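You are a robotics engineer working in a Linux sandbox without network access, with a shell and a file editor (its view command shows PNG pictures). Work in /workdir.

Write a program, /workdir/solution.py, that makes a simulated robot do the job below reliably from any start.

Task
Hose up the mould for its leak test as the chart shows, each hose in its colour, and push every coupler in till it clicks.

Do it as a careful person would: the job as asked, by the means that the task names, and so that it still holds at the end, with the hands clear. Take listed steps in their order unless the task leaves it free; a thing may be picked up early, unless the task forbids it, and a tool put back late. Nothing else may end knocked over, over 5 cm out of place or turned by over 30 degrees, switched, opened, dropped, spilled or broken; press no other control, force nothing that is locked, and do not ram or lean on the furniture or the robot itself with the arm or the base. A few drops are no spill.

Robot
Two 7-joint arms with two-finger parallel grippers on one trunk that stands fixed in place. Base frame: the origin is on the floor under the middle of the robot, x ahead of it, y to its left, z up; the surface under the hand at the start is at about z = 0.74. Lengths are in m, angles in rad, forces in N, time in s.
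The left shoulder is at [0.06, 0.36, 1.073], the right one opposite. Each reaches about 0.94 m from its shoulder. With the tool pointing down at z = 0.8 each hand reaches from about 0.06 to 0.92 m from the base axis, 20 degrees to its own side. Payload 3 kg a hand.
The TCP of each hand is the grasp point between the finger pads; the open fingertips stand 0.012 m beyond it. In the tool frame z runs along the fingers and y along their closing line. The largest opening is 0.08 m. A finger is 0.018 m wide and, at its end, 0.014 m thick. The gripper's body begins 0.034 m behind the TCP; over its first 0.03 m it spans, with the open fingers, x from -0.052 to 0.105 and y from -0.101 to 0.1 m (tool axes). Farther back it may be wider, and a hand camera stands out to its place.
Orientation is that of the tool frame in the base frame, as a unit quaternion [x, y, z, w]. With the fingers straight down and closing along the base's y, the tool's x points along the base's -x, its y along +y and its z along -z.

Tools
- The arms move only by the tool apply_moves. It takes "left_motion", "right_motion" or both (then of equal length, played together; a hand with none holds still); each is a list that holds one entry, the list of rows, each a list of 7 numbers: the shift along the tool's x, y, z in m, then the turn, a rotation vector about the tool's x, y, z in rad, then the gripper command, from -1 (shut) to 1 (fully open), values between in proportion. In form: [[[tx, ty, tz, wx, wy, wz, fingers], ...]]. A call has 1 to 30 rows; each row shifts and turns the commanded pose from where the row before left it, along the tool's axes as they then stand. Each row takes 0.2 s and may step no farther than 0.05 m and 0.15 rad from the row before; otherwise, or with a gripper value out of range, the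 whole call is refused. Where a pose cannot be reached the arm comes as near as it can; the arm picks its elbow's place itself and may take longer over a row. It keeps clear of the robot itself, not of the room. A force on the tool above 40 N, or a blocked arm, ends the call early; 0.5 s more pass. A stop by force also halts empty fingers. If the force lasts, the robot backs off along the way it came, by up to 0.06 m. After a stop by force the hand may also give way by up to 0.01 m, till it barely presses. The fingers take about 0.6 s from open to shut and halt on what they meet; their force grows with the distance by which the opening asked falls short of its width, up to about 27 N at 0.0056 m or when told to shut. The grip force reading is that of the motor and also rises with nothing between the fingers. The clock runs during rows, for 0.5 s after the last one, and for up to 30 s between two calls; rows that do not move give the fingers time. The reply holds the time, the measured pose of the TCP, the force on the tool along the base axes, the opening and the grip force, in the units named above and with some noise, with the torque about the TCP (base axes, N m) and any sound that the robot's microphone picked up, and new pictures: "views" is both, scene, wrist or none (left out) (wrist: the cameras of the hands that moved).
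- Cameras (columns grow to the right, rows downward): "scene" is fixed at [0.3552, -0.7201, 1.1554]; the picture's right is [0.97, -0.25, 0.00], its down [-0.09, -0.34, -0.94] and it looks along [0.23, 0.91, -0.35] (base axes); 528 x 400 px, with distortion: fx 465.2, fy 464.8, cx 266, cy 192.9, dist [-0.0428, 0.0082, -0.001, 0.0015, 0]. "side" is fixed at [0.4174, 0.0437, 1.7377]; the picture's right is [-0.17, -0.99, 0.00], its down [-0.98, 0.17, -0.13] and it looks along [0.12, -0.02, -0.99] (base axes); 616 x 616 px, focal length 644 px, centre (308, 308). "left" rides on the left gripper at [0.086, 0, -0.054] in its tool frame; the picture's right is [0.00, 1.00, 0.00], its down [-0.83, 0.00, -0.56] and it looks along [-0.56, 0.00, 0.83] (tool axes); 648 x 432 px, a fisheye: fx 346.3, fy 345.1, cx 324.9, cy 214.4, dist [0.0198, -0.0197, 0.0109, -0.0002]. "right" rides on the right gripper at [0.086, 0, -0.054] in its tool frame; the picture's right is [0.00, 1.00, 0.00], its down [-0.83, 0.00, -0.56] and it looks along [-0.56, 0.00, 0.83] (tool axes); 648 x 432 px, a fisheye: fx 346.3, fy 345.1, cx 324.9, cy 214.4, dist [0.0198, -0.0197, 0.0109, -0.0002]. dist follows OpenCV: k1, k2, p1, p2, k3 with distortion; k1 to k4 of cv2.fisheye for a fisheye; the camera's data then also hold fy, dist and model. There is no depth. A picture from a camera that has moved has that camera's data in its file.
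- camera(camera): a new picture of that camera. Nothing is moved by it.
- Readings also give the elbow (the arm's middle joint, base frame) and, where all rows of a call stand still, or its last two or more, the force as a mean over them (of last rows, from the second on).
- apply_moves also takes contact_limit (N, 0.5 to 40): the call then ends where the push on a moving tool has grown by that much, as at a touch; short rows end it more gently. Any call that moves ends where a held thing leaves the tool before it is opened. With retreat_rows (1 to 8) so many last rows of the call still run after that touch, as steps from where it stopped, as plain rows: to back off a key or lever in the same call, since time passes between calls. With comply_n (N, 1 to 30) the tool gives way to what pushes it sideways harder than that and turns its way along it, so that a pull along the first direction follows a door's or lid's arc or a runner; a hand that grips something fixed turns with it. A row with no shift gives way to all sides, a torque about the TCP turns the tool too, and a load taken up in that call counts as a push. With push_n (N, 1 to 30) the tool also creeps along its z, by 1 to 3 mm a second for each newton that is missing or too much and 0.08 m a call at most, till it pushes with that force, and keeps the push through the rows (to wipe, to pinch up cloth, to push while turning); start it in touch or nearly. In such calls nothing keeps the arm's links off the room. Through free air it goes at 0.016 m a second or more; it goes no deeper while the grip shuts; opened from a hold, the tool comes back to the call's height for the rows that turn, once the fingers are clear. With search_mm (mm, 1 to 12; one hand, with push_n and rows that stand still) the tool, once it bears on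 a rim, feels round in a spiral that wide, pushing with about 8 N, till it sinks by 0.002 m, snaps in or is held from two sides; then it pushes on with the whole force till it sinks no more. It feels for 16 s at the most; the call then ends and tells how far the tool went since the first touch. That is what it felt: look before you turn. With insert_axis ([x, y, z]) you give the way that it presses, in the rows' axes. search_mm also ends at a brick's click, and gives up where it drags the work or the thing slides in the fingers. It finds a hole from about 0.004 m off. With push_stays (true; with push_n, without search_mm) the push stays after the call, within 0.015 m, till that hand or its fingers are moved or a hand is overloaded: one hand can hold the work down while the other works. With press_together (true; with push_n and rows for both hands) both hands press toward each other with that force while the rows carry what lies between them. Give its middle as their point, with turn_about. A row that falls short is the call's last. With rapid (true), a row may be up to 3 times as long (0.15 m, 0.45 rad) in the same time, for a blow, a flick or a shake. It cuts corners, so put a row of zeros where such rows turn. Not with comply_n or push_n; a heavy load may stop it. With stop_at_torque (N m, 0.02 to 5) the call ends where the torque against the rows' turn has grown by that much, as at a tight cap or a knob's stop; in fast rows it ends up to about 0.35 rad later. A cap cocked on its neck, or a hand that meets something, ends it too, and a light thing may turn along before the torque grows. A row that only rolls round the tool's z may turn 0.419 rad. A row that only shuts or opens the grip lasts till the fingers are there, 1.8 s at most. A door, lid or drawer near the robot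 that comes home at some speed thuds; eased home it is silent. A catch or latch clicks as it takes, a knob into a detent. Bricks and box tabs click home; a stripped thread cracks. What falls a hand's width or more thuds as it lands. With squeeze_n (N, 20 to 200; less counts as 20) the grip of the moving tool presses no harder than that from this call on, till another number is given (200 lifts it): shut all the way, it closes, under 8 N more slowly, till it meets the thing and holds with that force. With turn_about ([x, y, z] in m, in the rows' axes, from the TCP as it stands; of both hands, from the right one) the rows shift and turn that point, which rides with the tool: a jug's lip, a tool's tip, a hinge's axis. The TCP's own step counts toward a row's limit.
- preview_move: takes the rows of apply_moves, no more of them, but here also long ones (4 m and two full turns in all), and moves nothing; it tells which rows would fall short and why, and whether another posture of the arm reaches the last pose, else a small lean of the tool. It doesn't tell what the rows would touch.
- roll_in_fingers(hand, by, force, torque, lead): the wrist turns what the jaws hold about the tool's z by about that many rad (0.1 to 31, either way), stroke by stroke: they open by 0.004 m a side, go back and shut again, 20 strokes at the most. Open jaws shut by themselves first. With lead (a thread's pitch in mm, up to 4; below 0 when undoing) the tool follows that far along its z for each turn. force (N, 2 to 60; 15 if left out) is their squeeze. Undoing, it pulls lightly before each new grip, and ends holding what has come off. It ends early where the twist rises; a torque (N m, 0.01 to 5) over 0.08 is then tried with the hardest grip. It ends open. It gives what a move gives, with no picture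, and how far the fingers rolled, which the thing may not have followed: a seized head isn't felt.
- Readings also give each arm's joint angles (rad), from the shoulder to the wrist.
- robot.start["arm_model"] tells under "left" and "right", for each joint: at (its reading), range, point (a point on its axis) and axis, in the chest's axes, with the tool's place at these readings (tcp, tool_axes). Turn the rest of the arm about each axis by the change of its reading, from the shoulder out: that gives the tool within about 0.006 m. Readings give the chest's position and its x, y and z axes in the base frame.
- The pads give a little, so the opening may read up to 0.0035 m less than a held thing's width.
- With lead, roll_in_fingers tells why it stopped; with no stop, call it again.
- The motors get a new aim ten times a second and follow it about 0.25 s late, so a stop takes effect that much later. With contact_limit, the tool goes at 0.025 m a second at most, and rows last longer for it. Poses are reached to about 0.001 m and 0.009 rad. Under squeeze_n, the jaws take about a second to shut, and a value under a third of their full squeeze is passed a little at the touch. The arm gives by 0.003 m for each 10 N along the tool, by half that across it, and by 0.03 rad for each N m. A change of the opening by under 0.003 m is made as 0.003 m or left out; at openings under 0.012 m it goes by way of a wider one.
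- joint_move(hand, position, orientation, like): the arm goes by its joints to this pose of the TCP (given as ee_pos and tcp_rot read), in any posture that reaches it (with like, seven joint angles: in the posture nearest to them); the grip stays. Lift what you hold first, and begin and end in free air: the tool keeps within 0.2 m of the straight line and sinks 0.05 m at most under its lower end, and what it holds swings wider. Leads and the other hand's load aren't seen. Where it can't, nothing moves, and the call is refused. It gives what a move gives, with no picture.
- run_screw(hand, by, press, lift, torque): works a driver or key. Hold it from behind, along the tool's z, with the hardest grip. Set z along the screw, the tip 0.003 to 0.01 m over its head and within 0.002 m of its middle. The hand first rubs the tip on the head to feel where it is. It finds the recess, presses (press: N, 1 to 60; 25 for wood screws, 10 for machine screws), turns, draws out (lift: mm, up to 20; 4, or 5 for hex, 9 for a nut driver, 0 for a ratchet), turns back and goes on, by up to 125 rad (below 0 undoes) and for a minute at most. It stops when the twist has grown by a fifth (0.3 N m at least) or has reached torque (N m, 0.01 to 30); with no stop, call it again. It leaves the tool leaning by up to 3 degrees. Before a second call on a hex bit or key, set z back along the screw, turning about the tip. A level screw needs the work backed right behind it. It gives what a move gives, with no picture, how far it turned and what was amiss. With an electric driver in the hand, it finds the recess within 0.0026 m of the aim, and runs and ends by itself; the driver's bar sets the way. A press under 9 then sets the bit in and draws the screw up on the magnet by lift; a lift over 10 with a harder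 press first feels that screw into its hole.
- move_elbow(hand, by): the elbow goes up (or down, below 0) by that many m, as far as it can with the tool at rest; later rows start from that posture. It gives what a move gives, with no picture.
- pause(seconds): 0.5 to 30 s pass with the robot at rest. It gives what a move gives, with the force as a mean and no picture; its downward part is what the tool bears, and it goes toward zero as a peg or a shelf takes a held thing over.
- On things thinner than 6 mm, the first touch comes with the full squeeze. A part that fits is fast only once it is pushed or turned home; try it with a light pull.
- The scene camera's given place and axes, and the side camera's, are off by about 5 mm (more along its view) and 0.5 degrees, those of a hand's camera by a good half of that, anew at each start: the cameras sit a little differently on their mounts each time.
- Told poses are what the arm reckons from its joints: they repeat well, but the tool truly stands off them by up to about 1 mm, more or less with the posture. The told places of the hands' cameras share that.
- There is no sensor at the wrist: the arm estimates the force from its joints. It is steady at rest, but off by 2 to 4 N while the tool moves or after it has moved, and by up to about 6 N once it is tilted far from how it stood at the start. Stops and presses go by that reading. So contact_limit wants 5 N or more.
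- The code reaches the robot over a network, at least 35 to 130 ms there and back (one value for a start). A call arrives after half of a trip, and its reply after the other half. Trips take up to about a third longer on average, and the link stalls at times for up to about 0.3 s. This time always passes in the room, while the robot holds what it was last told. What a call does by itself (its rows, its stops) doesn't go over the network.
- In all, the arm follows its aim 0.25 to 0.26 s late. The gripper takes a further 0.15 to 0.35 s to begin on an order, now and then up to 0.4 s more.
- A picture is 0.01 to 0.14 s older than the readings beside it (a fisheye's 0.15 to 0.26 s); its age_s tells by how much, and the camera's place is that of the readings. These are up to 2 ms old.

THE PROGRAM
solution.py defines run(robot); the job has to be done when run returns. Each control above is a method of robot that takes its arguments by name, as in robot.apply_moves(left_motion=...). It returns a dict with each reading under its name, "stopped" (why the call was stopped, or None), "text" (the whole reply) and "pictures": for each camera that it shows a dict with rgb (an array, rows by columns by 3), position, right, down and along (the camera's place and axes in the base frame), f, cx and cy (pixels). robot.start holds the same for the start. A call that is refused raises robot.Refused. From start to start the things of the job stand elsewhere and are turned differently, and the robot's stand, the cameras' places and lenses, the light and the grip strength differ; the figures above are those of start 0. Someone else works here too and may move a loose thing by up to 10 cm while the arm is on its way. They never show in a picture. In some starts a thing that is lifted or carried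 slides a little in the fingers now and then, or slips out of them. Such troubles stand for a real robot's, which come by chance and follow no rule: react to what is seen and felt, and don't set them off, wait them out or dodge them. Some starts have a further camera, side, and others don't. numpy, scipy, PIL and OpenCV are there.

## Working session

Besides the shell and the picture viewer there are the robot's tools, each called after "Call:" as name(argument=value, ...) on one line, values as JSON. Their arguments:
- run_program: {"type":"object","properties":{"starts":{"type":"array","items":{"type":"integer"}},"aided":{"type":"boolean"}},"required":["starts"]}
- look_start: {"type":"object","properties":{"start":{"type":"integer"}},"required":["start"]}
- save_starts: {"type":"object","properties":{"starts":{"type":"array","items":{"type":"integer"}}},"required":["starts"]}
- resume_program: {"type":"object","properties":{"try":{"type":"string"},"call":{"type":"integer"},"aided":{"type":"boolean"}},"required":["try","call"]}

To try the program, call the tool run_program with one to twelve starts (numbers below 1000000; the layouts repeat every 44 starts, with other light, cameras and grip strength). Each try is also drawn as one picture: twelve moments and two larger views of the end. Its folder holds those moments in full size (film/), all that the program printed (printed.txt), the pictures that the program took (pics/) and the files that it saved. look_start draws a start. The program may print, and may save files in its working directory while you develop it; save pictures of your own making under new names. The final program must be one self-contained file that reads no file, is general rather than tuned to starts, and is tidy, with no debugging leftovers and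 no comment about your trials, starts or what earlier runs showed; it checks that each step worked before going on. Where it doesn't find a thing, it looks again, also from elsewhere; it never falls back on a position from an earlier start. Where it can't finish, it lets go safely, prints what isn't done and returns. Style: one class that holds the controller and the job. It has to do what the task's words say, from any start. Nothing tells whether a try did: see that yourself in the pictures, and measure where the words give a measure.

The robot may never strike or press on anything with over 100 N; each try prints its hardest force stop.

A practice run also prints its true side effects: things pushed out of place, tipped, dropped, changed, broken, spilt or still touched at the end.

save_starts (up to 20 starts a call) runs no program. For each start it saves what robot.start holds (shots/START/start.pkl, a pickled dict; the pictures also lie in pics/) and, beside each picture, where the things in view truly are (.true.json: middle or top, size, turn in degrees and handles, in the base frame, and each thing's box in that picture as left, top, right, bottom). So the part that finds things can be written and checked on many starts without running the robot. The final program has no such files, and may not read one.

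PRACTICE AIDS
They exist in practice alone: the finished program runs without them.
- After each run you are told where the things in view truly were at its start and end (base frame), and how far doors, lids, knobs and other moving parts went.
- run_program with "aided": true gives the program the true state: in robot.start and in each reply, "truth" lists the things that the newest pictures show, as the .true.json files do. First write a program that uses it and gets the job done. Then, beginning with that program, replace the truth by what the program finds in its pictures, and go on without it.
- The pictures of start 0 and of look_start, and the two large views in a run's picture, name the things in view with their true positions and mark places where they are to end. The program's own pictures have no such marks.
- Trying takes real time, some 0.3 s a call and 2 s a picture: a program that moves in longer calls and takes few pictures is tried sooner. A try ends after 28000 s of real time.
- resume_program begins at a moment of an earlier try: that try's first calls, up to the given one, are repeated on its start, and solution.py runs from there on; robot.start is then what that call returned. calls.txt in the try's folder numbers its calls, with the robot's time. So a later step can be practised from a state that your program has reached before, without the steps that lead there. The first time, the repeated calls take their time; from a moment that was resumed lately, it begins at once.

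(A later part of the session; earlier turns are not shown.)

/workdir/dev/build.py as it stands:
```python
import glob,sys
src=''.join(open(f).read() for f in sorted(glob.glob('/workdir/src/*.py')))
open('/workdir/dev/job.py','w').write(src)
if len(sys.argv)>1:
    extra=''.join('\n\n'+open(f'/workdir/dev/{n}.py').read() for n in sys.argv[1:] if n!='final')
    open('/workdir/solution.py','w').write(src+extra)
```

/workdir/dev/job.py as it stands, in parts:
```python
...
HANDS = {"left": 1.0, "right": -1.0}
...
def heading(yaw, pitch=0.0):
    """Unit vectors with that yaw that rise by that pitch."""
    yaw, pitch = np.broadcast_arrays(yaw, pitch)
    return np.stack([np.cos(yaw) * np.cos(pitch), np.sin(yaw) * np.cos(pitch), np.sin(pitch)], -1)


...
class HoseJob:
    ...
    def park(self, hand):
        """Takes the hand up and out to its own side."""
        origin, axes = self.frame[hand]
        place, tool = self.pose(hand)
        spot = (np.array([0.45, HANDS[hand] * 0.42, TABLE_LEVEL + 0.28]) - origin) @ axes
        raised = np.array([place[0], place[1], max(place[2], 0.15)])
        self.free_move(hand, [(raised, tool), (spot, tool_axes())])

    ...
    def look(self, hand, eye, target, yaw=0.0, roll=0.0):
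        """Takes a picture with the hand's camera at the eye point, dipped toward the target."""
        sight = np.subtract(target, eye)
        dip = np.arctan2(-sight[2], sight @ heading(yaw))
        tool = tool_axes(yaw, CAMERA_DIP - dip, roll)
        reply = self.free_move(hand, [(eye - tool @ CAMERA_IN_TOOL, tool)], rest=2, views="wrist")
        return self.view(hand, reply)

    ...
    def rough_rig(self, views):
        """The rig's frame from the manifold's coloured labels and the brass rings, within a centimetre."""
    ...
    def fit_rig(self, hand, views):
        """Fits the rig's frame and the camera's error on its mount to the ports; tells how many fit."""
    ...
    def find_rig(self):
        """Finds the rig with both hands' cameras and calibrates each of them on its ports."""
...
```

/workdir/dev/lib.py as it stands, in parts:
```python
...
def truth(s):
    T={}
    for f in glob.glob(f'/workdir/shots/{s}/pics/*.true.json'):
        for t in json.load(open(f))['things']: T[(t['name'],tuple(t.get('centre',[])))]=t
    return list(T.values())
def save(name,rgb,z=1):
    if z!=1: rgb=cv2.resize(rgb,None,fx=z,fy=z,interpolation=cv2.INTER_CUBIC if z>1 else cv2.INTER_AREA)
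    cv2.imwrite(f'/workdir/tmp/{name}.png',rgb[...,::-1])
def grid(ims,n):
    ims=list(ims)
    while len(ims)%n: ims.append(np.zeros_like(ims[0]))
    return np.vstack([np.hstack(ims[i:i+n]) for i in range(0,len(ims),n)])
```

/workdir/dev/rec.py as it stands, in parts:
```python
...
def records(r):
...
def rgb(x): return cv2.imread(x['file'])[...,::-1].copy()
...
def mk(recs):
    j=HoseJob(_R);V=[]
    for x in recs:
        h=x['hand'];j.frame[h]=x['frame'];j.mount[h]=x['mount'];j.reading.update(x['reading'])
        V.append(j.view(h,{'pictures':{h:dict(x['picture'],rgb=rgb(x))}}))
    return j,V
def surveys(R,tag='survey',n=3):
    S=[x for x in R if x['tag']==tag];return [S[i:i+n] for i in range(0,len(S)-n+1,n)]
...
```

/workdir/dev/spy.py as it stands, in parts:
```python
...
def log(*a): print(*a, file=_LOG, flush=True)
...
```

View /workdir/tmp/a.png

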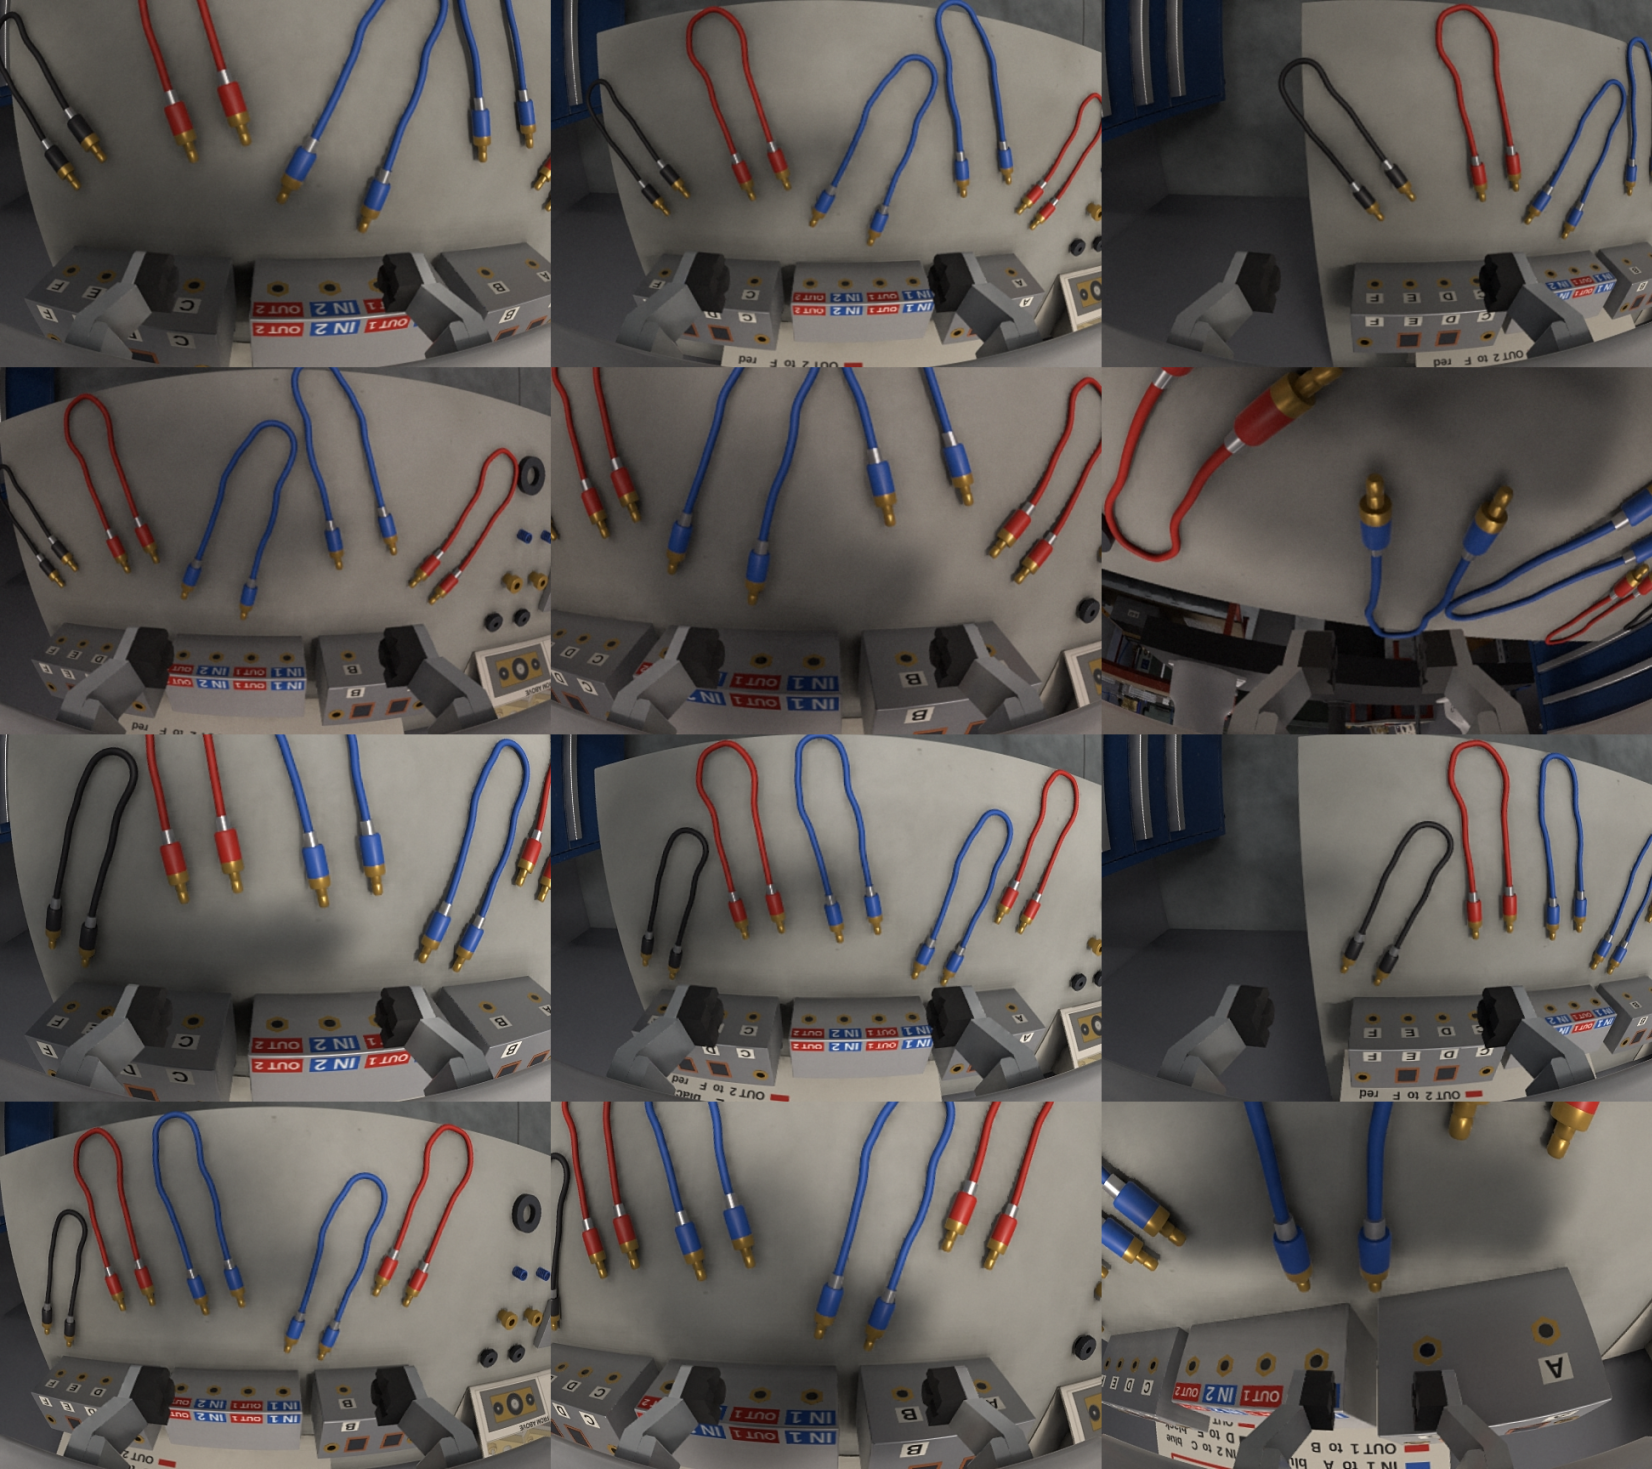

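View /workdir/tmp/b.png

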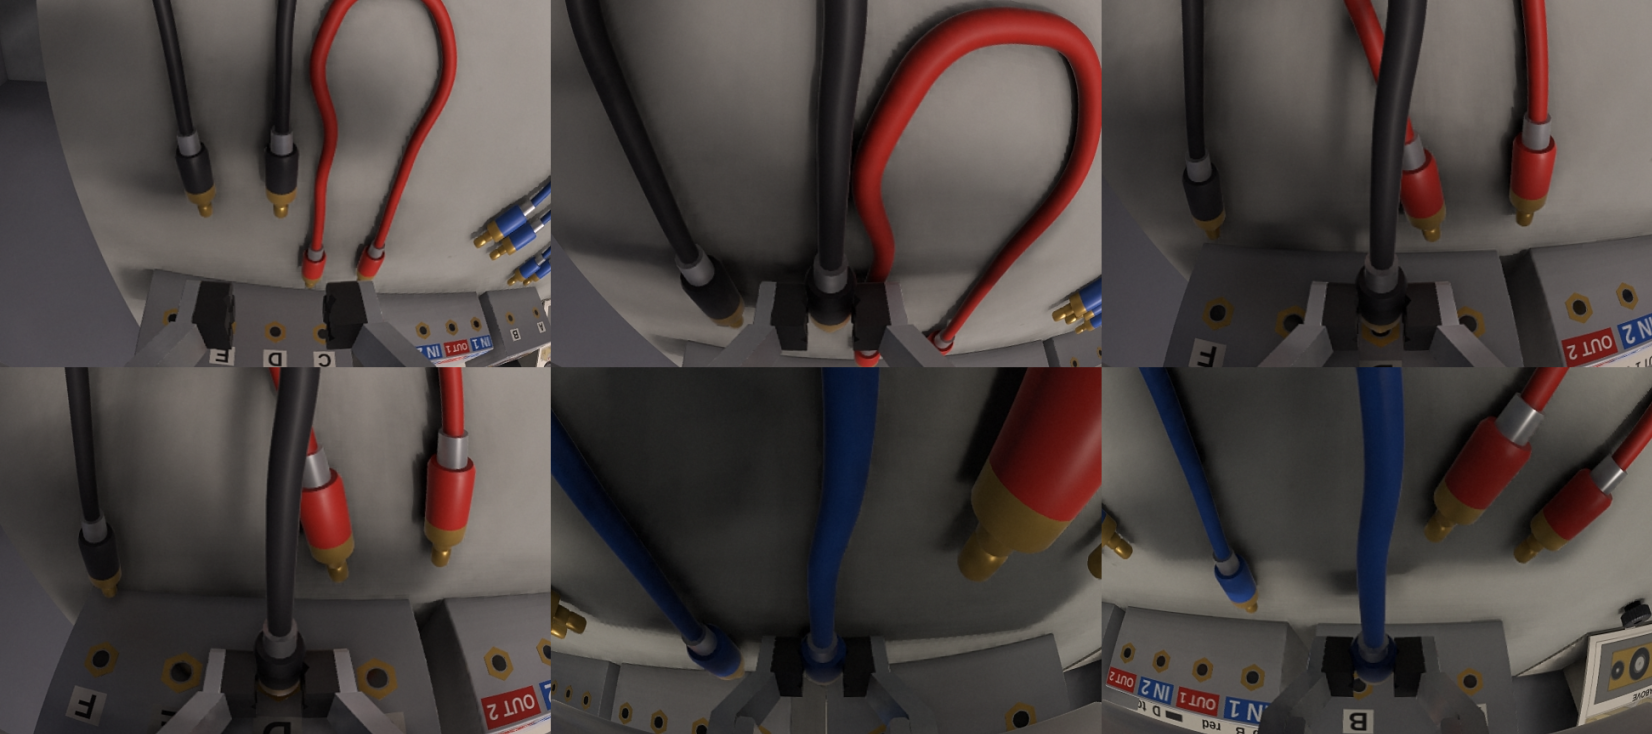

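```bash
cd /workdir && grep survey runs/011_start3/log.txt | cut -c1-140; cat runs/011_start3/log.txt | grep -v "^ \|^z\|^xy" | head -8 | cut -c1-250; cat > dev/e8.py <<'E'
class E(Spy):
    def survey(self,h,y):
        self.tag='survey';self.opening[h]=.08
        for x,dy,z,dip in ((-.15,.08,.21,72),(-.26,.10,.28,69),(-.26,-.10,.28,69),(-.15,-.08,.21,72)):
            eye=np.array([x,y+dy,z]);self.look(h,eye,eye+heading(0,-np.radians(dip)))
def run(robot):
    j=E(robot);j.tag='cal';log(j.find_rig(),j.frame,j.mount)
    j.survey('right',-.14);j.park('right');h='left';j.survey(h,.14);j.park(h)
E
python3 dev/build.py spy e8; python3 - <<'E'
import sys;sys.path.insert(0,'/workdir/dev')
from lib import *
for s in range(44):
    T=truth(s);c=[t for t in T if 'coupler' in t['name']]
    yaws=[((t['yaw']+270)%360-180) for t in c];yaws=[y if abs(y)<=100 else (y+360)%360-180 for y in yaws]
    print(s,len(c),'maxyaw %.0f'%max(map(abs,yaws)),'z %.3f'%max(t['centre'][2] for t in c),end=' | ')
E
```

```text
  21 t=48 survey r [-80.1 -49.7 136.1] F [-0.6 -0.6 -0.8] w 0.0799 0.1  
  22 t=50 survey r [-157.4  -29.6  218.7] F [-0.3 -1.2 -1.6] w 0.0799 0.1  
  23 t=52 survey r [-157.9 -229.8  218.6] F [ 0.1  0.4 -1.2] w 0.0799 0.1  
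  24 t=54 survey r [ -80.4 -209.5  136.3] F [ 1.1  1.5 -0.5] w 0.0799 0.0  
  25 t=56 survey r [-342.4 -417.2  277.5] F [ 1.4 -1.2 -2.1] w 0.0799 0.1  
  26 t=60 survey l [-78.9 240.6 137.2] F [-0.1 -0.7 -1.5] w 0.0799 0.1  
  27 t=61 survey l [-156.6  260.2  219.2] F [ 1.4 -0.6  1. ] w 0.0799 0.1  
  28 t=63 survey l [-156.9   60.   219.1] F [ 0.7 -0.   0.7] w 0.0799 0.1  
  29 t=65 survey l [-78.9  80.4 137.5] F [-0.8 -0.2  0.3] w 0.0799 0.1  
True {'left': (array([0.7891, 0.0004, 0.7392]), array([[ 1.    , -0.0023,  0.    ],
held blu [-57.  27.   9.] -15 90|blu [-82. -37.   9.] -26 90|blu [-122.  120.   10.] -166 92|blu [-137.  177.   10.] -160 92
0 10 maxyaw 24 z 0.748 | 1 10 maxyaw 31 z 0.748 | 2 10 maxyaw 47 z 0.748 | 3 10 maxyaw 37 z 0.749 | 4 10 maxyaw 29 z 0.749 | 5 10 maxyaw 24 z 0.748 | 6 10 maxyaw 65 z 0.749 | 7 10 maxyaw 48 z 0.748 | 8 10 maxyaw 57 z 0.750 | 9 10 maxyaw 41 z 0.749 | 10 10 maxyaw 34 z 0.749 | 11 10 maxyaw 25 z 0.748 | 12 10 maxyaw 31 z 0.748 | 13 10 maxyaw 53 z 0.749 | 14 10 maxyaw 35 z 0.748 | 15 10 maxyaw 19 z 0.749 | 16 10 maxyaw 32 z 0.748 | 17 10 maxyaw 12 z 0.748 | 18 10 maxyaw 34 z 0.749 | 19 10 maxyaw 27 z 0.748 | 20 10 maxyaw 37 z 0.750 | 21 10 maxyaw 57 z 0.749 | 22 10 maxyaw 17 z 0.748 | 23 10 maxyaw 89 z 0.750 | 24 10 maxyaw 35 z 0.748 | 25 10 maxyaw 93 z 0.754 | 26 10 maxyaw 36 z 0.749 | 27 10 maxyaw 28 z 0.748 | 28 10 maxyaw 37 z 0.750 | 29 10 maxyaw 54 z 0.749 | 30 10 maxyaw 38 z 0.749 | 31 10 maxyaw 22 z 0.748 | 32 10 maxyaw 31 z 0.750 | 33 10 maxyaw 40 z 0.749 | 34 10 maxyaw 27 z 0.749 | 35 10 maxyaw 29 z 0.748 | 36 10 maxyaw 40 z 0.749 | 37 10 maxyaw 25 z 0.748 | 38 10 maxyaw 30 z 0.749 | 39 10 maxyaw 31 z 0.749 | 40 10 maxyaw 27 z 0.748 | 41 10 maxyaw 37 z 0.749 | 42 10 maxyaw 66 z 0.749 | 43 10 maxyaw 25 z 0.748 | 
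```

Call:
run_program(starts=[6,8,13,21,23,25,28,42], aided=true)

```text
start 6: the program ran to its end; ended at 64 s after 30 calls; force stops 0; side effects: none; picture: runs/012_start6/film.png
truly, at the start (base frame, m): blue hose middle [0.526, 0.076, 0.744]; blue coupler middle [0.621, 0.135, 0.748], turned -69.0 degrees; blue coupler middle [0.636, 0.095, 0.748], turned -69.0 degrees; blue hose middle [0.466, 0.21, 0.744]; blue coupler middle [0.572, 0.243, 0.748], turned -83.0 degrees; blue coupler middle [0.577, 0.201, 0.748], turned -83.0 degrees; red hose middle [0.491, 0.285, 0.744]; red coupler middle [0.585, 0.343, 0.748], turned -69.0 degrees; red coupler middle [0.6, 0.304, 0.748], turned -69.0 degrees; red hose middle [0.506, -0.032, 0.744]; red coupler middle [0.611, 0.008, 0.748], turned -79.0 degrees; red coupler middle [0.616, -0.032, 0.748], turned -78.0 degrees; black hose middle [0.608, -0.054, 0.755]; black coupler middle [0.667, -0.132, 0.749], turned -155.0 degrees; black coupler middle [0.646, -0.145, 0.748], turned -146.0 degrees; return spring middle [0.555, 0.485, 0.75], turned -90.0 degrees
truly, at the end (base frame, m): blue hose middle [0.526, 0.076, 0.744]; blue coupler middle [0.621, 0.135, 0.748], turned -69.0 degrees; blue coupler middle [0.636, 0.095, 0.748], turned -69.0 degrees; blue hose middle [0.466, 0.21, 0.744]; blue coupler middle [0.572, 0.243, 0.748], turned -83.0 degrees; blue coupler middle [0.577, 0.201, 0.748], turned -83.0 degrees; red hose middle [0.491, 0.285, 0.744]; red coupler middle [0.585, 0.343, 0.748], turned -69.0 degrees; red coupler middle [0.6, 0.304, 0.748], turned -69.0 degrees; red hose middle [0.506, -0.032, 0.744]; red coupler middle [0.611, 0.008, 0.748], turned -79.0 degrees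; red coupler middle [0.616, -0.032, 0.748], turned -78.0 degrees; black hose middle [0.608, -0.054, 0.755]; black coupler middle [0.667, -0.132, 0.749], turned -155.0 degrees; black coupler middle [0.646, -0.145, 0.748], turned -146.0 degrees; locating ring middle [0.475, 0.48, 0.745], turned -90.0 degrees

start 8: the program ran to its end; ended at 69 s after 30 calls; force stops 0; side effects: none; picture: runs/012_start8/film.png
truly, at the start (base frame, m): blue hose middle [0.584, 0.038, 0.75]; blue coupler middle [0.693, 0.063, 0.748], turned -88.0 degrees; blue coupler middle [0.693, 0.032, 0.749], turned -81.0 degrees; blue hose middle [0.616, 0.178, 0.744]; blue coupler middle [0.726, 0.195, 0.748], turned -92.0 degrees; blue coupler middle [0.725, 0.153, 0.748], turned -92.0 degrees; red hose middle [0.518, 0.242, 0.744]; red coupler middle [0.627, 0.263, 0.748], turned -90.0 degrees; red coupler middle [0.627, 0.221, 0.748], turned -90.0 degrees; red hose middle [0.615, 0.005, 0.748]; red coupler middle [0.707, -0.052, 0.748], turned 64.0 degrees; red coupler middle [0.684, -0.074, 0.75], turned 33.0 degrees; black hose middle [0.585, -0.153, 0.744]; black coupler middle [0.684, -0.166, 0.748], turned -110.0 degrees; black coupler middle [0.67, -0.205, 0.748], turned -109.0 degrees; locating ring middle [0.575, 0.43, 0.745], turned -90.0 degrees
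truly, at the end (base frame, m): blue hose middle [0.584, 0.038, 0.75]; blue coupler middle [0.693, 0.063, 0.748], turned -88.0 degrees; blue coupler middle [0.693, 0.032, 0.749], turned -81.0 degrees; blue hose middle [0.616, 0.178, 0.744]; blue coupler middle [0.726, 0.195, 0.748], turned -92.0 degrees; blue coupler middle [0.725, 0.153, 0.748], turned -92.0 degrees; red hose middle [0.518, 0.242, 0.744]; red coupler middle [0.627, 0.263, 0.748], turned -90.0 degrees; red coupler middle [0.627, 0.221, 0.748], turned -90.0 degrees; red hose middle [0.615, 0.005, 0.748]; red coupler middle [0.707, -0.052, 0.748], turned 64.0 degrees; red coupler middle [0.684, -0.074, 0.75], turned 33.0 degrees; black hose middle [0.585, -0.153, 0.744]; black coupler middle [0.684, -0.166, 0.748], turned -110.0 degrees; black coupler middle [0.67, -0.205, 0.748], turned -109.0 degrees; locating ring middle [0.575, 0.43, 0.745], turned -90.0 degrees

start 13: the program ran to its end; ended at 36 s after 16 calls; force stops 0; side effects: none; picture: runs/012_start13/film.png
truly, at the start (base frame, m): blue hose middle [0.63, 0.126, 0.748]; blue coupler middle [0.73, 0.083, 0.749], turned -123.0 degrees; blue coupler middle [0.721, 0.06, 0.748], turned -117.0 degrees; blue hose middle [0.608, 0.151, 0.754]; blue coupler middle [0.683, 0.226, 0.749], turned 143.0 degrees; blue coupler middle [0.7, 0.209, 0.748], turned 115.0 degrees; red hose middle [0.64, 0.401, 0.744]; red coupler middle [0.744, 0.363, 0.748], turned -121.0 degrees; red coupler middle [0.722, 0.327, 0.748], turned -121.0 degrees; red hose middle [0.634, -0.009, 0.744]; red coupler middle [0.741, 0.017, 0.748], turned -87.0 degrees; red coupler middle [0.744, -0.025, 0.748], turned -87.0 degrees; black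 hose middle [0.638, -0.126, 0.744]; black coupler middle [0.721, -0.071, 0.748], turned -69.0 degrees; black coupler middle [0.737, -0.11, 0.748], turned -69.0 degrees; locating ring middle [0.575, 0.48, 0.745], turned -90.0 degrees
truly, at the end (base frame, m): blue hose middle [0.63, 0.126, 0.748]; blue coupler middle [0.73, 0.083, 0.749], turned -123.0 degrees; blue coupler middle [0.721, 0.06, 0.748], turned -117.0 degrees; blue hose middle [0.608, 0.151, 0.754]; blue coupler middle [0.683, 0.226, 0.749], turned 143.0 degrees; blue coupler middle [0.7, 0.209, 0.748], turned 115.0 degrees; red hose middle [0.64, 0.401, 0.744]; red coupler middle [0.744, 0.363, 0.748], turned -121.0 degrees; red coupler middle [0.722, 0.327, 0.748], turned -121.0 degrees; red hose middle [0.634, -0.009, 0.744]; red coupler middle [0.741, 0.017, 0.748], turned -87.0 degrees; red coupler middle [0.744, -0.025, 0.748], turned -87.0 degrees; black hose middle [0.638, -0.126, 0.744]; black coupler middle [0.721, -0.071, 0.748], turned -69.0 degrees; black coupler middle [0.737, -0.11, 0.748], turned -69.0 degrees; locating ring middle [0.575, 0.48, 0.745], turned -90.0 degrees

start 21: the program ran to its end; ended at 64 s after 30 calls; force stops 0; side effects: none; picture: runs/012_start21/film.png
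truly, at the start (base frame, m): blue hose middle [0.559, -0.071, 0.744]; blue coupler middle [0.671, -0.064, 0.748], turned -97.0 degrees; blue coupler middle [0.666, -0.105, 0.748], turned -97.0 degrees; blue hose middle [0.574, 0.061, 0.744]; blue coupler middle [0.687, 0.073, 0.748], turned -95.0 degrees; blue coupler middle [0.678, 0.018, 0.748], turned -100.0 degrees; red hose middle [0.559, 0.113, 0.754]; red coupler middle [0.629, 0.19, 0.748], turned 147.0 degrees; red coupler middle [0.648, 0.177, 0.749], turned 117.0 degrees; red hose middle [0.552, -0.171, 0.744]; red coupler middle [0.662, -0.163, 0.748], turned -96.0 degrees; red coupler middle [0.658, -0.204, 0.748], turned -96.0 degrees; black hose middle [0.554, -0.337, 0.744]; black coupler middle [0.644, -0.294, 0.748], turned -76.0 degrees; black coupler middle [0.654, -0.335, 0.748], turned -76.0 degrees; return spring middle [0.605, 0.285, 0.75], turned -90.0 degrees
truly, at the end (base frame, m): blue hose middle [0.559, -0.071, 0.744]; blue coupler middle [0.671, -0.064, 0.748], turned -97.0 degrees; blue coupler middle [0.666, -0.105, 0.748], turned -97.0 degrees; blue hose middle [0.574, 0.061, 0.744]; blue coupler middle [0.687, 0.073, 0.748], turned -95.0 degrees; blue coupler middle [0.678, 0.018, 0.748], turned -100.0 degrees; red hose middle [0.559, 0.113, 0.754]; red coupler middle [0.629, 0.19, 0.748], turned 147.0 degrees; red coupler middle [0.648, 0.177, 0.749], turned 117.0 degrees; red hose middle [0.552, -0.171, 0.744]; red coupler middle [0.662, -0.163, 0.748], turned -96.0 degrees; red coupler middle [0.658, -0.204, 0.748], turned -96.0 degrees; black hose middle [0.554, -0.337, 0.744]; black coupler middle [0.644, -0.294, 0.748], turned -76.0 degrees; black coupler middle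 [0.654, -0.335, 0.748], turned -76.0 degrees; copper insert middle [0.525, 0.435, 0.75], turned -102.0 degrees

start 23: the program ran to its end; ended at 66 s after 30 calls; force stops 0; side effects: none; picture: runs/012_start23/film.png
truly, at the start (base frame, m): blue hose middle [0.541, 0.112, 0.744]; blue coupler middle [0.649, 0.142, 0.748], turned -85.0 degrees; blue coupler middle [0.652, 0.1, 0.748], turned -85.0 degrees; blue hose middle [0.565, 0.233, 0.744]; blue coupler middle [0.677, 0.229, 0.748], turned -107.0 degrees; blue coupler middle [0.665, 0.189, 0.748], turned -107.0 degrees; red hose middle [0.478, 0.339, 0.744]; red coupler middle [0.584, 0.305, 0.748], turned -119.0 degrees; red coupler middle [0.564, 0.268, 0.748], turned -119.0 degrees; red hose middle [0.551, -0.01, 0.753]; red coupler middle [0.651, 0.018, 0.75], turned 115.0 degrees; red coupler middle [0.659, -0.02, 0.749], turned 77.0 degrees; black hose middle [0.634, -0.02, 0.756]; black coupler middle [0.656, -0.116, 0.75], turned -179.0 degrees; black coupler middle [0.634, -0.117, 0.748], turned -168.0 degrees; locating ring middle [0.525, 0.48, 0.745], turned -90.0 degrees
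truly, at the end (base frame, m): blue hose middle [0.541, 0.112, 0.744]; blue coupler middle [0.649, 0.142, 0.748], turned -85.0 degrees; blue coupler middle [0.652, 0.1, 0.748], turned -85.0 degrees; blue hose middle [0.565, 0.233, 0.744]; blue coupler middle [0.677, 0.229, 0.748], turned -107.0 degrees; blue coupler middle [0.665, 0.189, 0.748], turned -107.0 degrees; red hose middle [0.478, 0.339, 0.744]; red coupler middle [0.584, 0.305, 0.748], turned -119.0 degrees; red coupler middle [0.564, 0.268, 0.748], turned -119.0 degrees; red hose middle [0.551, -0.01, 0.753]; red coupler middle [0.651, 0.018, 0.75], turned 115.0 degrees; red coupler middle [0.659, -0.02, 0.749], turned 77.0 degrees; black hose middle [0.634, -0.02, 0.756]; black coupler middle [0.656, -0.116, 0.75], turned -179.0 degrees; black coupler middle [0.634, -0.117, 0.748], turned -168.0 degrees; locating ring middle [0.525, 0.48, 0.745], turned -90.0 degrees

start 25: the program ran to its end; ended at 65 s after 30 calls; force stops 0; side effects: none; picture: runs/012_start25/film.png
truly, at the start (base frame, m): blue hose middle [0.565, 0.008, 0.744]; blue coupler middle [0.667, 0.053, 0.748], turned -77.0 degrees; blue coupler middle [0.676, 0.012, 0.748], turned -77.0 degrees; blue hose middle [0.573, 0.192, 0.744]; blue coupler middle [0.684, 0.203, 0.748], turned -95.0 degrees; blue coupler middle [0.681, 0.165, 0.748], turned -93.0 degrees; red hose middle [0.501, 0.296, 0.748]; red coupler middle [0.603, 0.263, 0.75], turned 77.0 degrees; red coupler middle [0.571, 0.216, 0.754], turned 36.0 degrees; red hose middle [0.535, 0.002, 0.754]; red coupler middle [0.634, -0.038, 0.748], turned 76.0 degrees; red coupler middle [0.623, -0.058, 0.749], turned 48.0 degrees; black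 hose middle [0.61, -0.151, 0.759]; black coupler middle [0.651, -0.238, 0.75], turned 61.0 degrees; black coupler middle [0.623, -0.247, 0.748], turned 3.0 degrees; return spring middle [0.605, 0.435, 0.75], turned -90.0 degrees
truly, at the end (base frame, m): blue hose middle [0.565, 0.008, 0.744]; blue coupler middle [0.667, 0.053, 0.748], turned -77.0 degrees; blue coupler middle [0.676, 0.012, 0.748], turned -77.0 degrees; blue hose middle [0.573, 0.192, 0.744]; blue coupler middle [0.684, 0.203, 0.748], turned -95.0 degrees; blue coupler middle [0.681, 0.165, 0.748], turned -93.0 degrees; red hose middle [0.501, 0.296, 0.748]; red coupler middle [0.603, 0.263, 0.75], turned 77.0 degrees; red coupler middle [0.571, 0.216, 0.754], turned 36.0 degrees; red hose middle [0.535, 0.002, 0.754]; red coupler middle [0.634, -0.038, 0.748], turned 76.0 degrees; red coupler middle [0.623, -0.058, 0.749], turned 48.0 degrees; black hose middle [0.61, -0.151, 0.759]; black coupler middle [0.651, -0.238, 0.75], turned 61.0 degrees; black coupler middle [0.623, -0.247, 0.748], turned 3.0 degrees; locating ring middle [0.525, 0.43, 0.745], turned -90.0 degrees

start 28: the program ran to its end; ended at 69 s after 30 calls; force stops 0; side effects: none; picture: runs/012_start28/film.png
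truly, at the start (base frame, m): blue hose middle [0.618, 0.094, 0.751]; blue coupler middle [0.711, 0.141, 0.75], turned 124.0 degrees; blue coupler middle [0.726, 0.11, 0.748], turned 93.0 degrees; blue hose middle [0.579, 0.238, 0.744]; blue coupler middle [0.69, 0.242, 0.748], turned -98.0 degrees; blue coupler middle [0.684, 0.201, 0.748], turned -98.0 degrees; red hose middle [0.607, 0.335, 0.744]; red coupler middle [0.708, 0.383, 0.748], turned -75.0 degrees; red coupler middle [0.718, 0.342, 0.748], turned -75.0 degrees; red hose middle [0.568, 0.071, 0.748]; red coupler middle [0.666, 0.024, 0.749], turned -127.0 degrees; red coupler middle [0.651, -0.001, 0.748], turned -120.0 degrees; black hose middle [0.598, -0.126, 0.744]; black coupler middle [0.685, -0.076, 0.748], turned -72.0 degrees; black coupler middle [0.698, -0.116, 0.748], turned -72.0 degrees; locating ring middle [0.575, 0.48, 0.745], turned -90.0 degrees
truly, at the end (base frame, m): blue hose middle [0.618, 0.094, 0.751]; blue coupler middle [0.711, 0.141, 0.75], turned 124.0 degrees; blue coupler middle [0.726, 0.11, 0.748], turned 93.0 degrees; blue hose middle [0.579, 0.238, 0.744]; blue coupler middle [0.69, 0.242, 0.748], turned -98.0 degrees; blue coupler middle [0.684, 0.201, 0.748], turned -98.0 degrees; red hose middle [0.607, 0.335, 0.744]; red coupler middle [0.708, 0.383, 0.748], turned -75.0 degrees; red coupler middle [0.718, 0.342, 0.748], turned -75.0 degrees; red hose middle [0.568, 0.071, 0.748]; red coupler middle [0.666, 0.024, 0.749], turned -127.0 degrees; red coupler middle [0.651, -0.001, 0.748], turned -120.0 degrees; black hose middle [0.598, -0.126, 0.744]; black coupler middle [0.685, -0.076, 0.748], turned -72.0 degrees; black coupler middle [0.698, -0.116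, 0.748], turned -72.0 degrees; locating ring middle [0.575, 0.48, 0.745], turned -90.0 degrees

start 42: the program ran to its end; ended at 67 s after 30 calls; force stops 0; side effects: none; picture: runs/012_start42/film.png
truly, at the start (base frame, m): blue hose middle [0.575, -0.158, 0.744]; blue coupler middle [0.666, -0.093, 0.748], turned -65.0 degrees; blue coupler middle [0.684, -0.131, 0.748], turned -65.0 degrees; blue hose middle [0.51, -0.028, 0.744]; blue coupler middle [0.607, 0.027, 0.748], turned -71.0 degrees; blue coupler middle [0.621, -0.012, 0.748], turned -71.0 degrees; red hose middle [0.548, 0.094, 0.744]; red coupler middle [0.656, 0.123, 0.748], turned -86.0 degrees; red coupler middle [0.659, 0.081, 0.748], turned -86.0 degrees; red hose middle [0.563, -0.261, 0.744]; red coupler middle [0.667, -0.221, 0.748], turned -81.0 degrees; red coupler middle [0.676, -0.272, 0.748], turned -84.0 degrees; black hose middle [0.503, -0.232, 0.75]; black coupler middle [0.562, -0.312, 0.749], turned -156.0 degrees; black coupler middle [0.527, -0.329, 0.749], turned -154.0 degrees; locating ring middle [0.525, 0.28, 0.745], turned -90.0 degrees
truly, at the end (base frame, m): blue hose middle [0.575, -0.158, 0.744]; blue coupler middle [0.666, -0.093, 0.748], turned -65.0 degrees; blue coupler middle [0.684, -0.131, 0.748], turned -65.0 degrees; blue hose middle [0.51, -0.028, 0.744]; blue coupler middle [0.607, 0.027, 0.748], turned -71.0 degrees; blue coupler middle [0.621, -0.012, 0.748], turned -71.0 degrees; red hose middle [0.548, 0.094, 0.744]; red coupler middle [0.656, 0.123, 0.748], turned -86.0 degrees; red coupler middle [0.659, 0.081, 0.748], turned -86.0 degrees; red hose middle [0.563, -0.261, 0.744]; red coupler middle [0.667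, -0.221, 0.748], turned -81.0 degrees; red coupler middle [0.676, -0.272, 0.748], turned -84.0 degrees; black hose middle [0.503, -0.232, 0.75]; black coupler middle [0.562, -0.312, 0.749], turned -156.0 degrees; black coupler middle [0.527, -0.329, 0.749], turned -154.0 degrees; copper insert middle [0.525, 0.435, 0.75], turned -102.0 degrees
```

```bash
cd /workdir/dev && cat > m2.py <<'E'
from rec import *
ims=[]
for d in sorted(glob.glob('/workdir/runs/012_*')):
    R=records(d);S=surveys(R,n=4);print(d,open(d+'/log.txt').read().count('True'),[x['mount'][:3]*1e3 for x in (S[0][0],S[1][0])])
    ims+=[rgb(S[0][1]),rgb(S[1][2])]
save('a',grid(ims,4),.7)
E
python3 m2.py
```

```text
/workdir/runs/012_start13 0 [array([ 0.,  0., -0.]), array([0., 0., 0.])]
/workdir/runs/012_start21 1 [array([-1.683, -1.712, -3.856]), array([ 1.825, -0.701, -2.609])]
/workdir/runs/012_start23 1 [array([-2.842,  1.166, -2.54 ]), array([-2.905, -4.578,  0.574])]
/workdir/runs/012_start25 1 [array([ 1.558,  2.047, -2.829]), array([-2.908,  2.951,  1.588])]
/workdir/runs/012_start28 1 [array([-0.438,  1.463,  2.034]), array([-1.817,  0.355,  1.239])]
/workdir/runs/012_start42 1 [array([-0.211, -0.669, -2.04 ]), array([0.538, 0.743, 1.388])]
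/workdir/runs/012_start6 1 [array([ 0.93 ,  2.487, -1.034]), array([-3.758, -1.968,  3.557])]
/workdir/runs/012_start8 1 [array([0.039, 0.255, 3.595]), array([ 2.306, -1.658,  1.37 ])]
```

View /workdir/tmp/a.png

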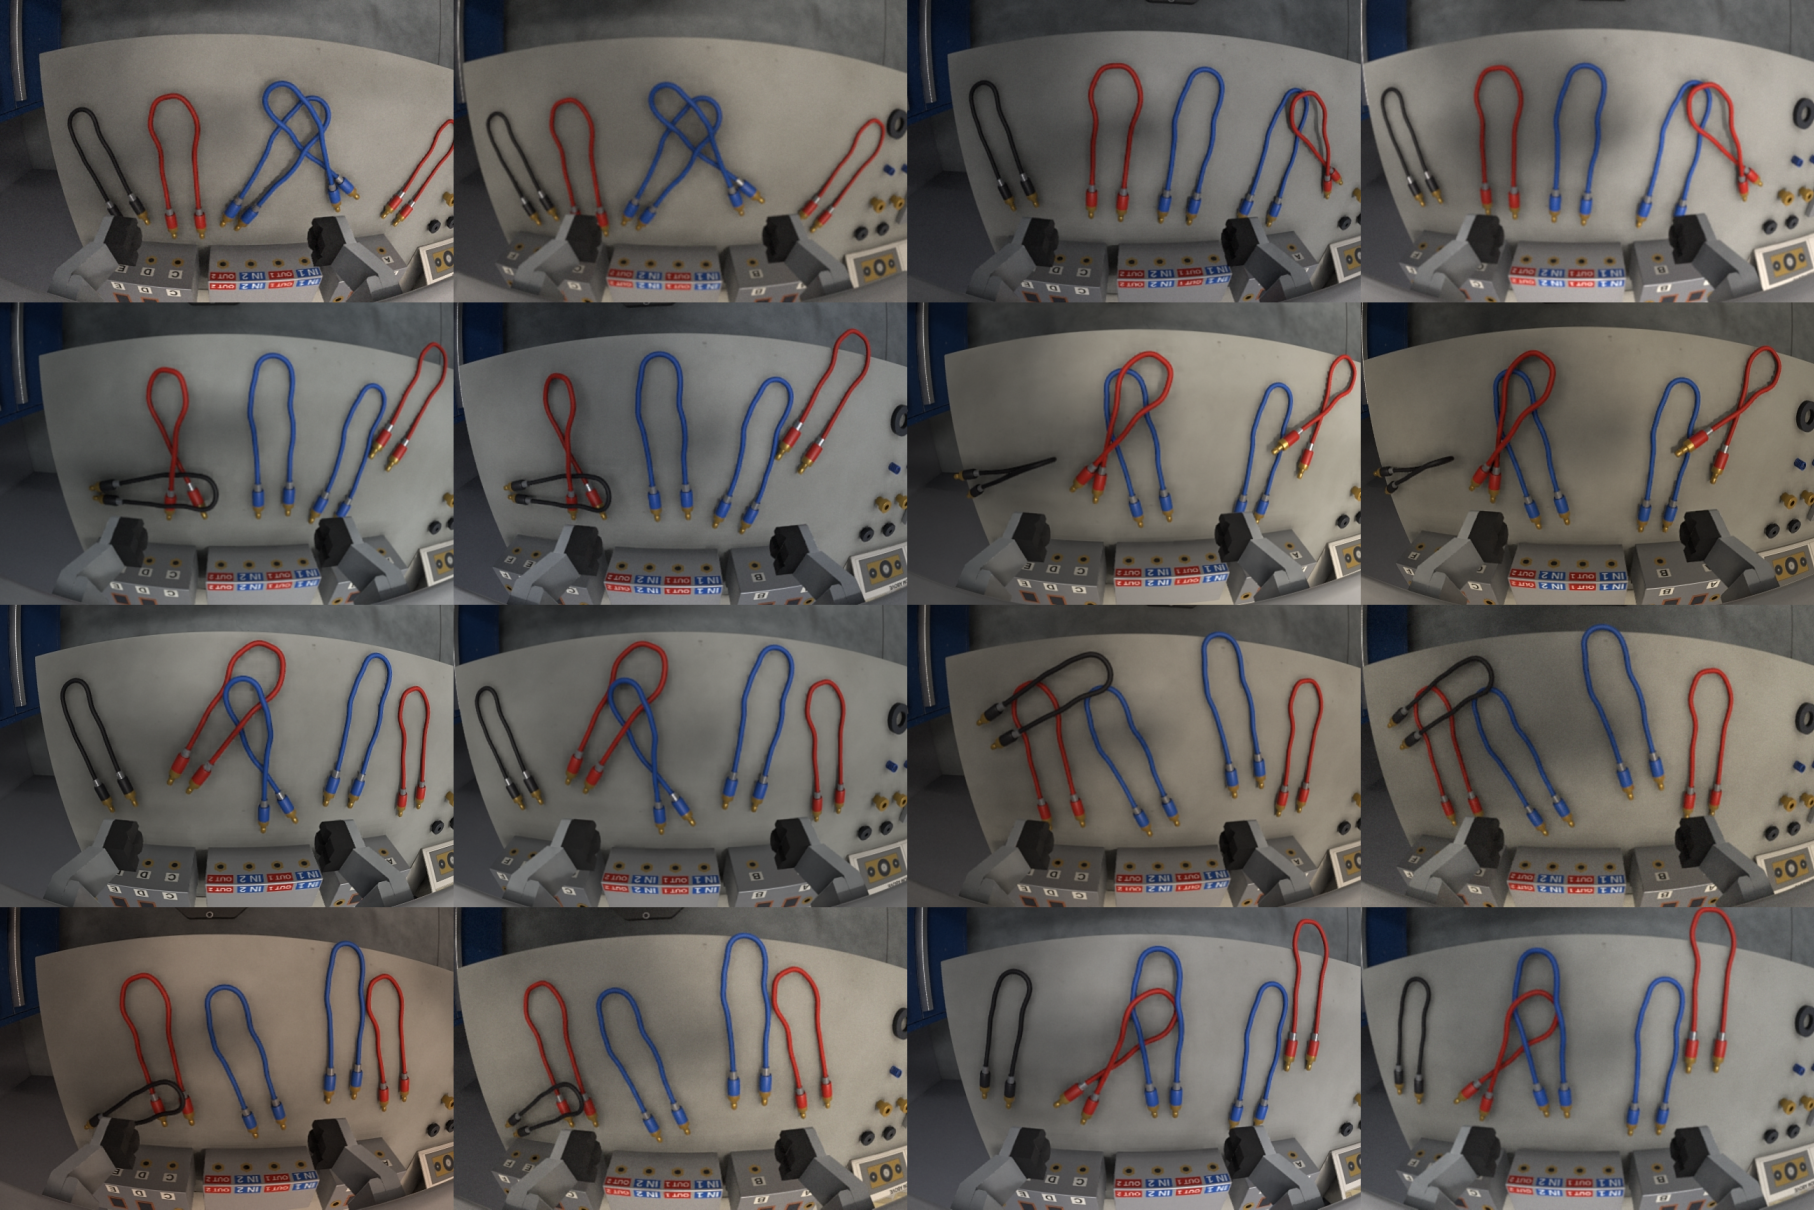

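```bash
cd /workdir/dev && head -12 ../runs/012_start13/log.txt | cut -c1-160; cat > m2.py <<'E'
from rec import *
R=records('/workdir/runs/012_start13');C=[x for x in R if x['tag']=='cal']
save('a',grid([rgb(x) for x in C[:6]],2),.8)
for k in range(0,6,2):
    j,V=mk(C[k:k+2]);r=j.rough_rig(V);print(r[0],r[1][1,0]);j.frame={h:r for h in HANDS}
    print([j.fit_rig(v.hand,[v]) for v in V],j.frame)
E
python3 m2.py
```

```text
  1 t=2 cal l [498.6 199.9 239. ] F [-0.2  1.9 -0.3] w 0.0799 0.1  
  2 t=3 cal r [ 499.3 -199.9  238.5] F [-0.2 -0.6 -1.7] w 0.0799 0.0  
  3 t=6 cal l [555.5 250.5 287.4] F [ 0.3  0.7 -1. ] w 0.0799 0.0  
  4 t=8 cal r [ 555.4 -250.3  286.8] F [ 0.4  0.6 -0.1] w 0.0799 0.1  
  5 t=10 cal l [439.4 300.  223.6] F [0.9 1.7 1.4] w 0.0799 0.1  
  6 t=12 cal r [ 439.7 -300.4  223.2] F [ 0.   1.4 -1.2] w 0.0799 0.0  
False {'left': (array([0.784, 0.094, 0.74 ]), array([[ 0.9998, -0.0175,  0.    ],
       [ 0.0175,  0.9998,  0.    ],
       [ 0.    ,  0.    ,  1.    ]])), 'right': (array([0.784 , 0.0943, 0.74  ]), array([[ 0.9998, -0.0175,  0.    ],
       [ 0.0175,  0.9998, -0.    ],
       [ 0.    ,  0.    ,  1.    ]]))} {'left': array([0., 0., 0., 0., 0., 0.]), 'right': array([ 0.,  0., -0., -0.,  0.,  0.])}
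  7 t=17 survey r [-82.9 -59.9 134.2] F [ 0.6  0.4 -0.5] w 0.0799 0.1  
[0.784 0.094 0.74 ] 0.01745240643728351
[0, 4] {'left': (array([0.784, 0.094, 0.74 ]), array([[ 1.   , -0.017,  0.   ],
       [ 0.017,  1.   ,  0.   ],
       [ 0.   ,  0.   ,  1.   ]])), 'right': (array([0.793, 0.096, 0.74 ]), array([[ 1.,  0.,  0.],
       [-0.,  1.,  0.],
       [ 0., -0.,  1.]]))}
[0.792 0.096 0.74 ] 0.0
[1, 2] {'left': (array([0.789, 0.099, 0.74 ]), array([[ 1., -0.,  0.],
       [ 0.,  1., -0.],
       [-0.,  0.,  1.]])), 'right': (array([0.792, 0.096, 0.74 ]), array([[ 1.   ,  0.003, -0.   ],
       [-0.003,  1.   , -0.   ],
       [-0.   ,  0.   ,  1.   ]]))}
[0.784 0.094 0.74 ] 0.01745240643728351
[0, 1] {'left': (array([0.784, 0.094, 0.74 ]), array([[ 1.   , -0.017,  0.   ],
       [ 0.017,  1.   ,  0.   ],
       [ 0.   ,  0.   ,  1.   ]])), 'right': (array([0.784, 0.094, 0.74 ]), array([[ 1.   , -0.017,  0.   ],
       [ 0.017,  1.   , -0.   ],
       [ 0.   ,  0.   ,  1.   ]]))}
```

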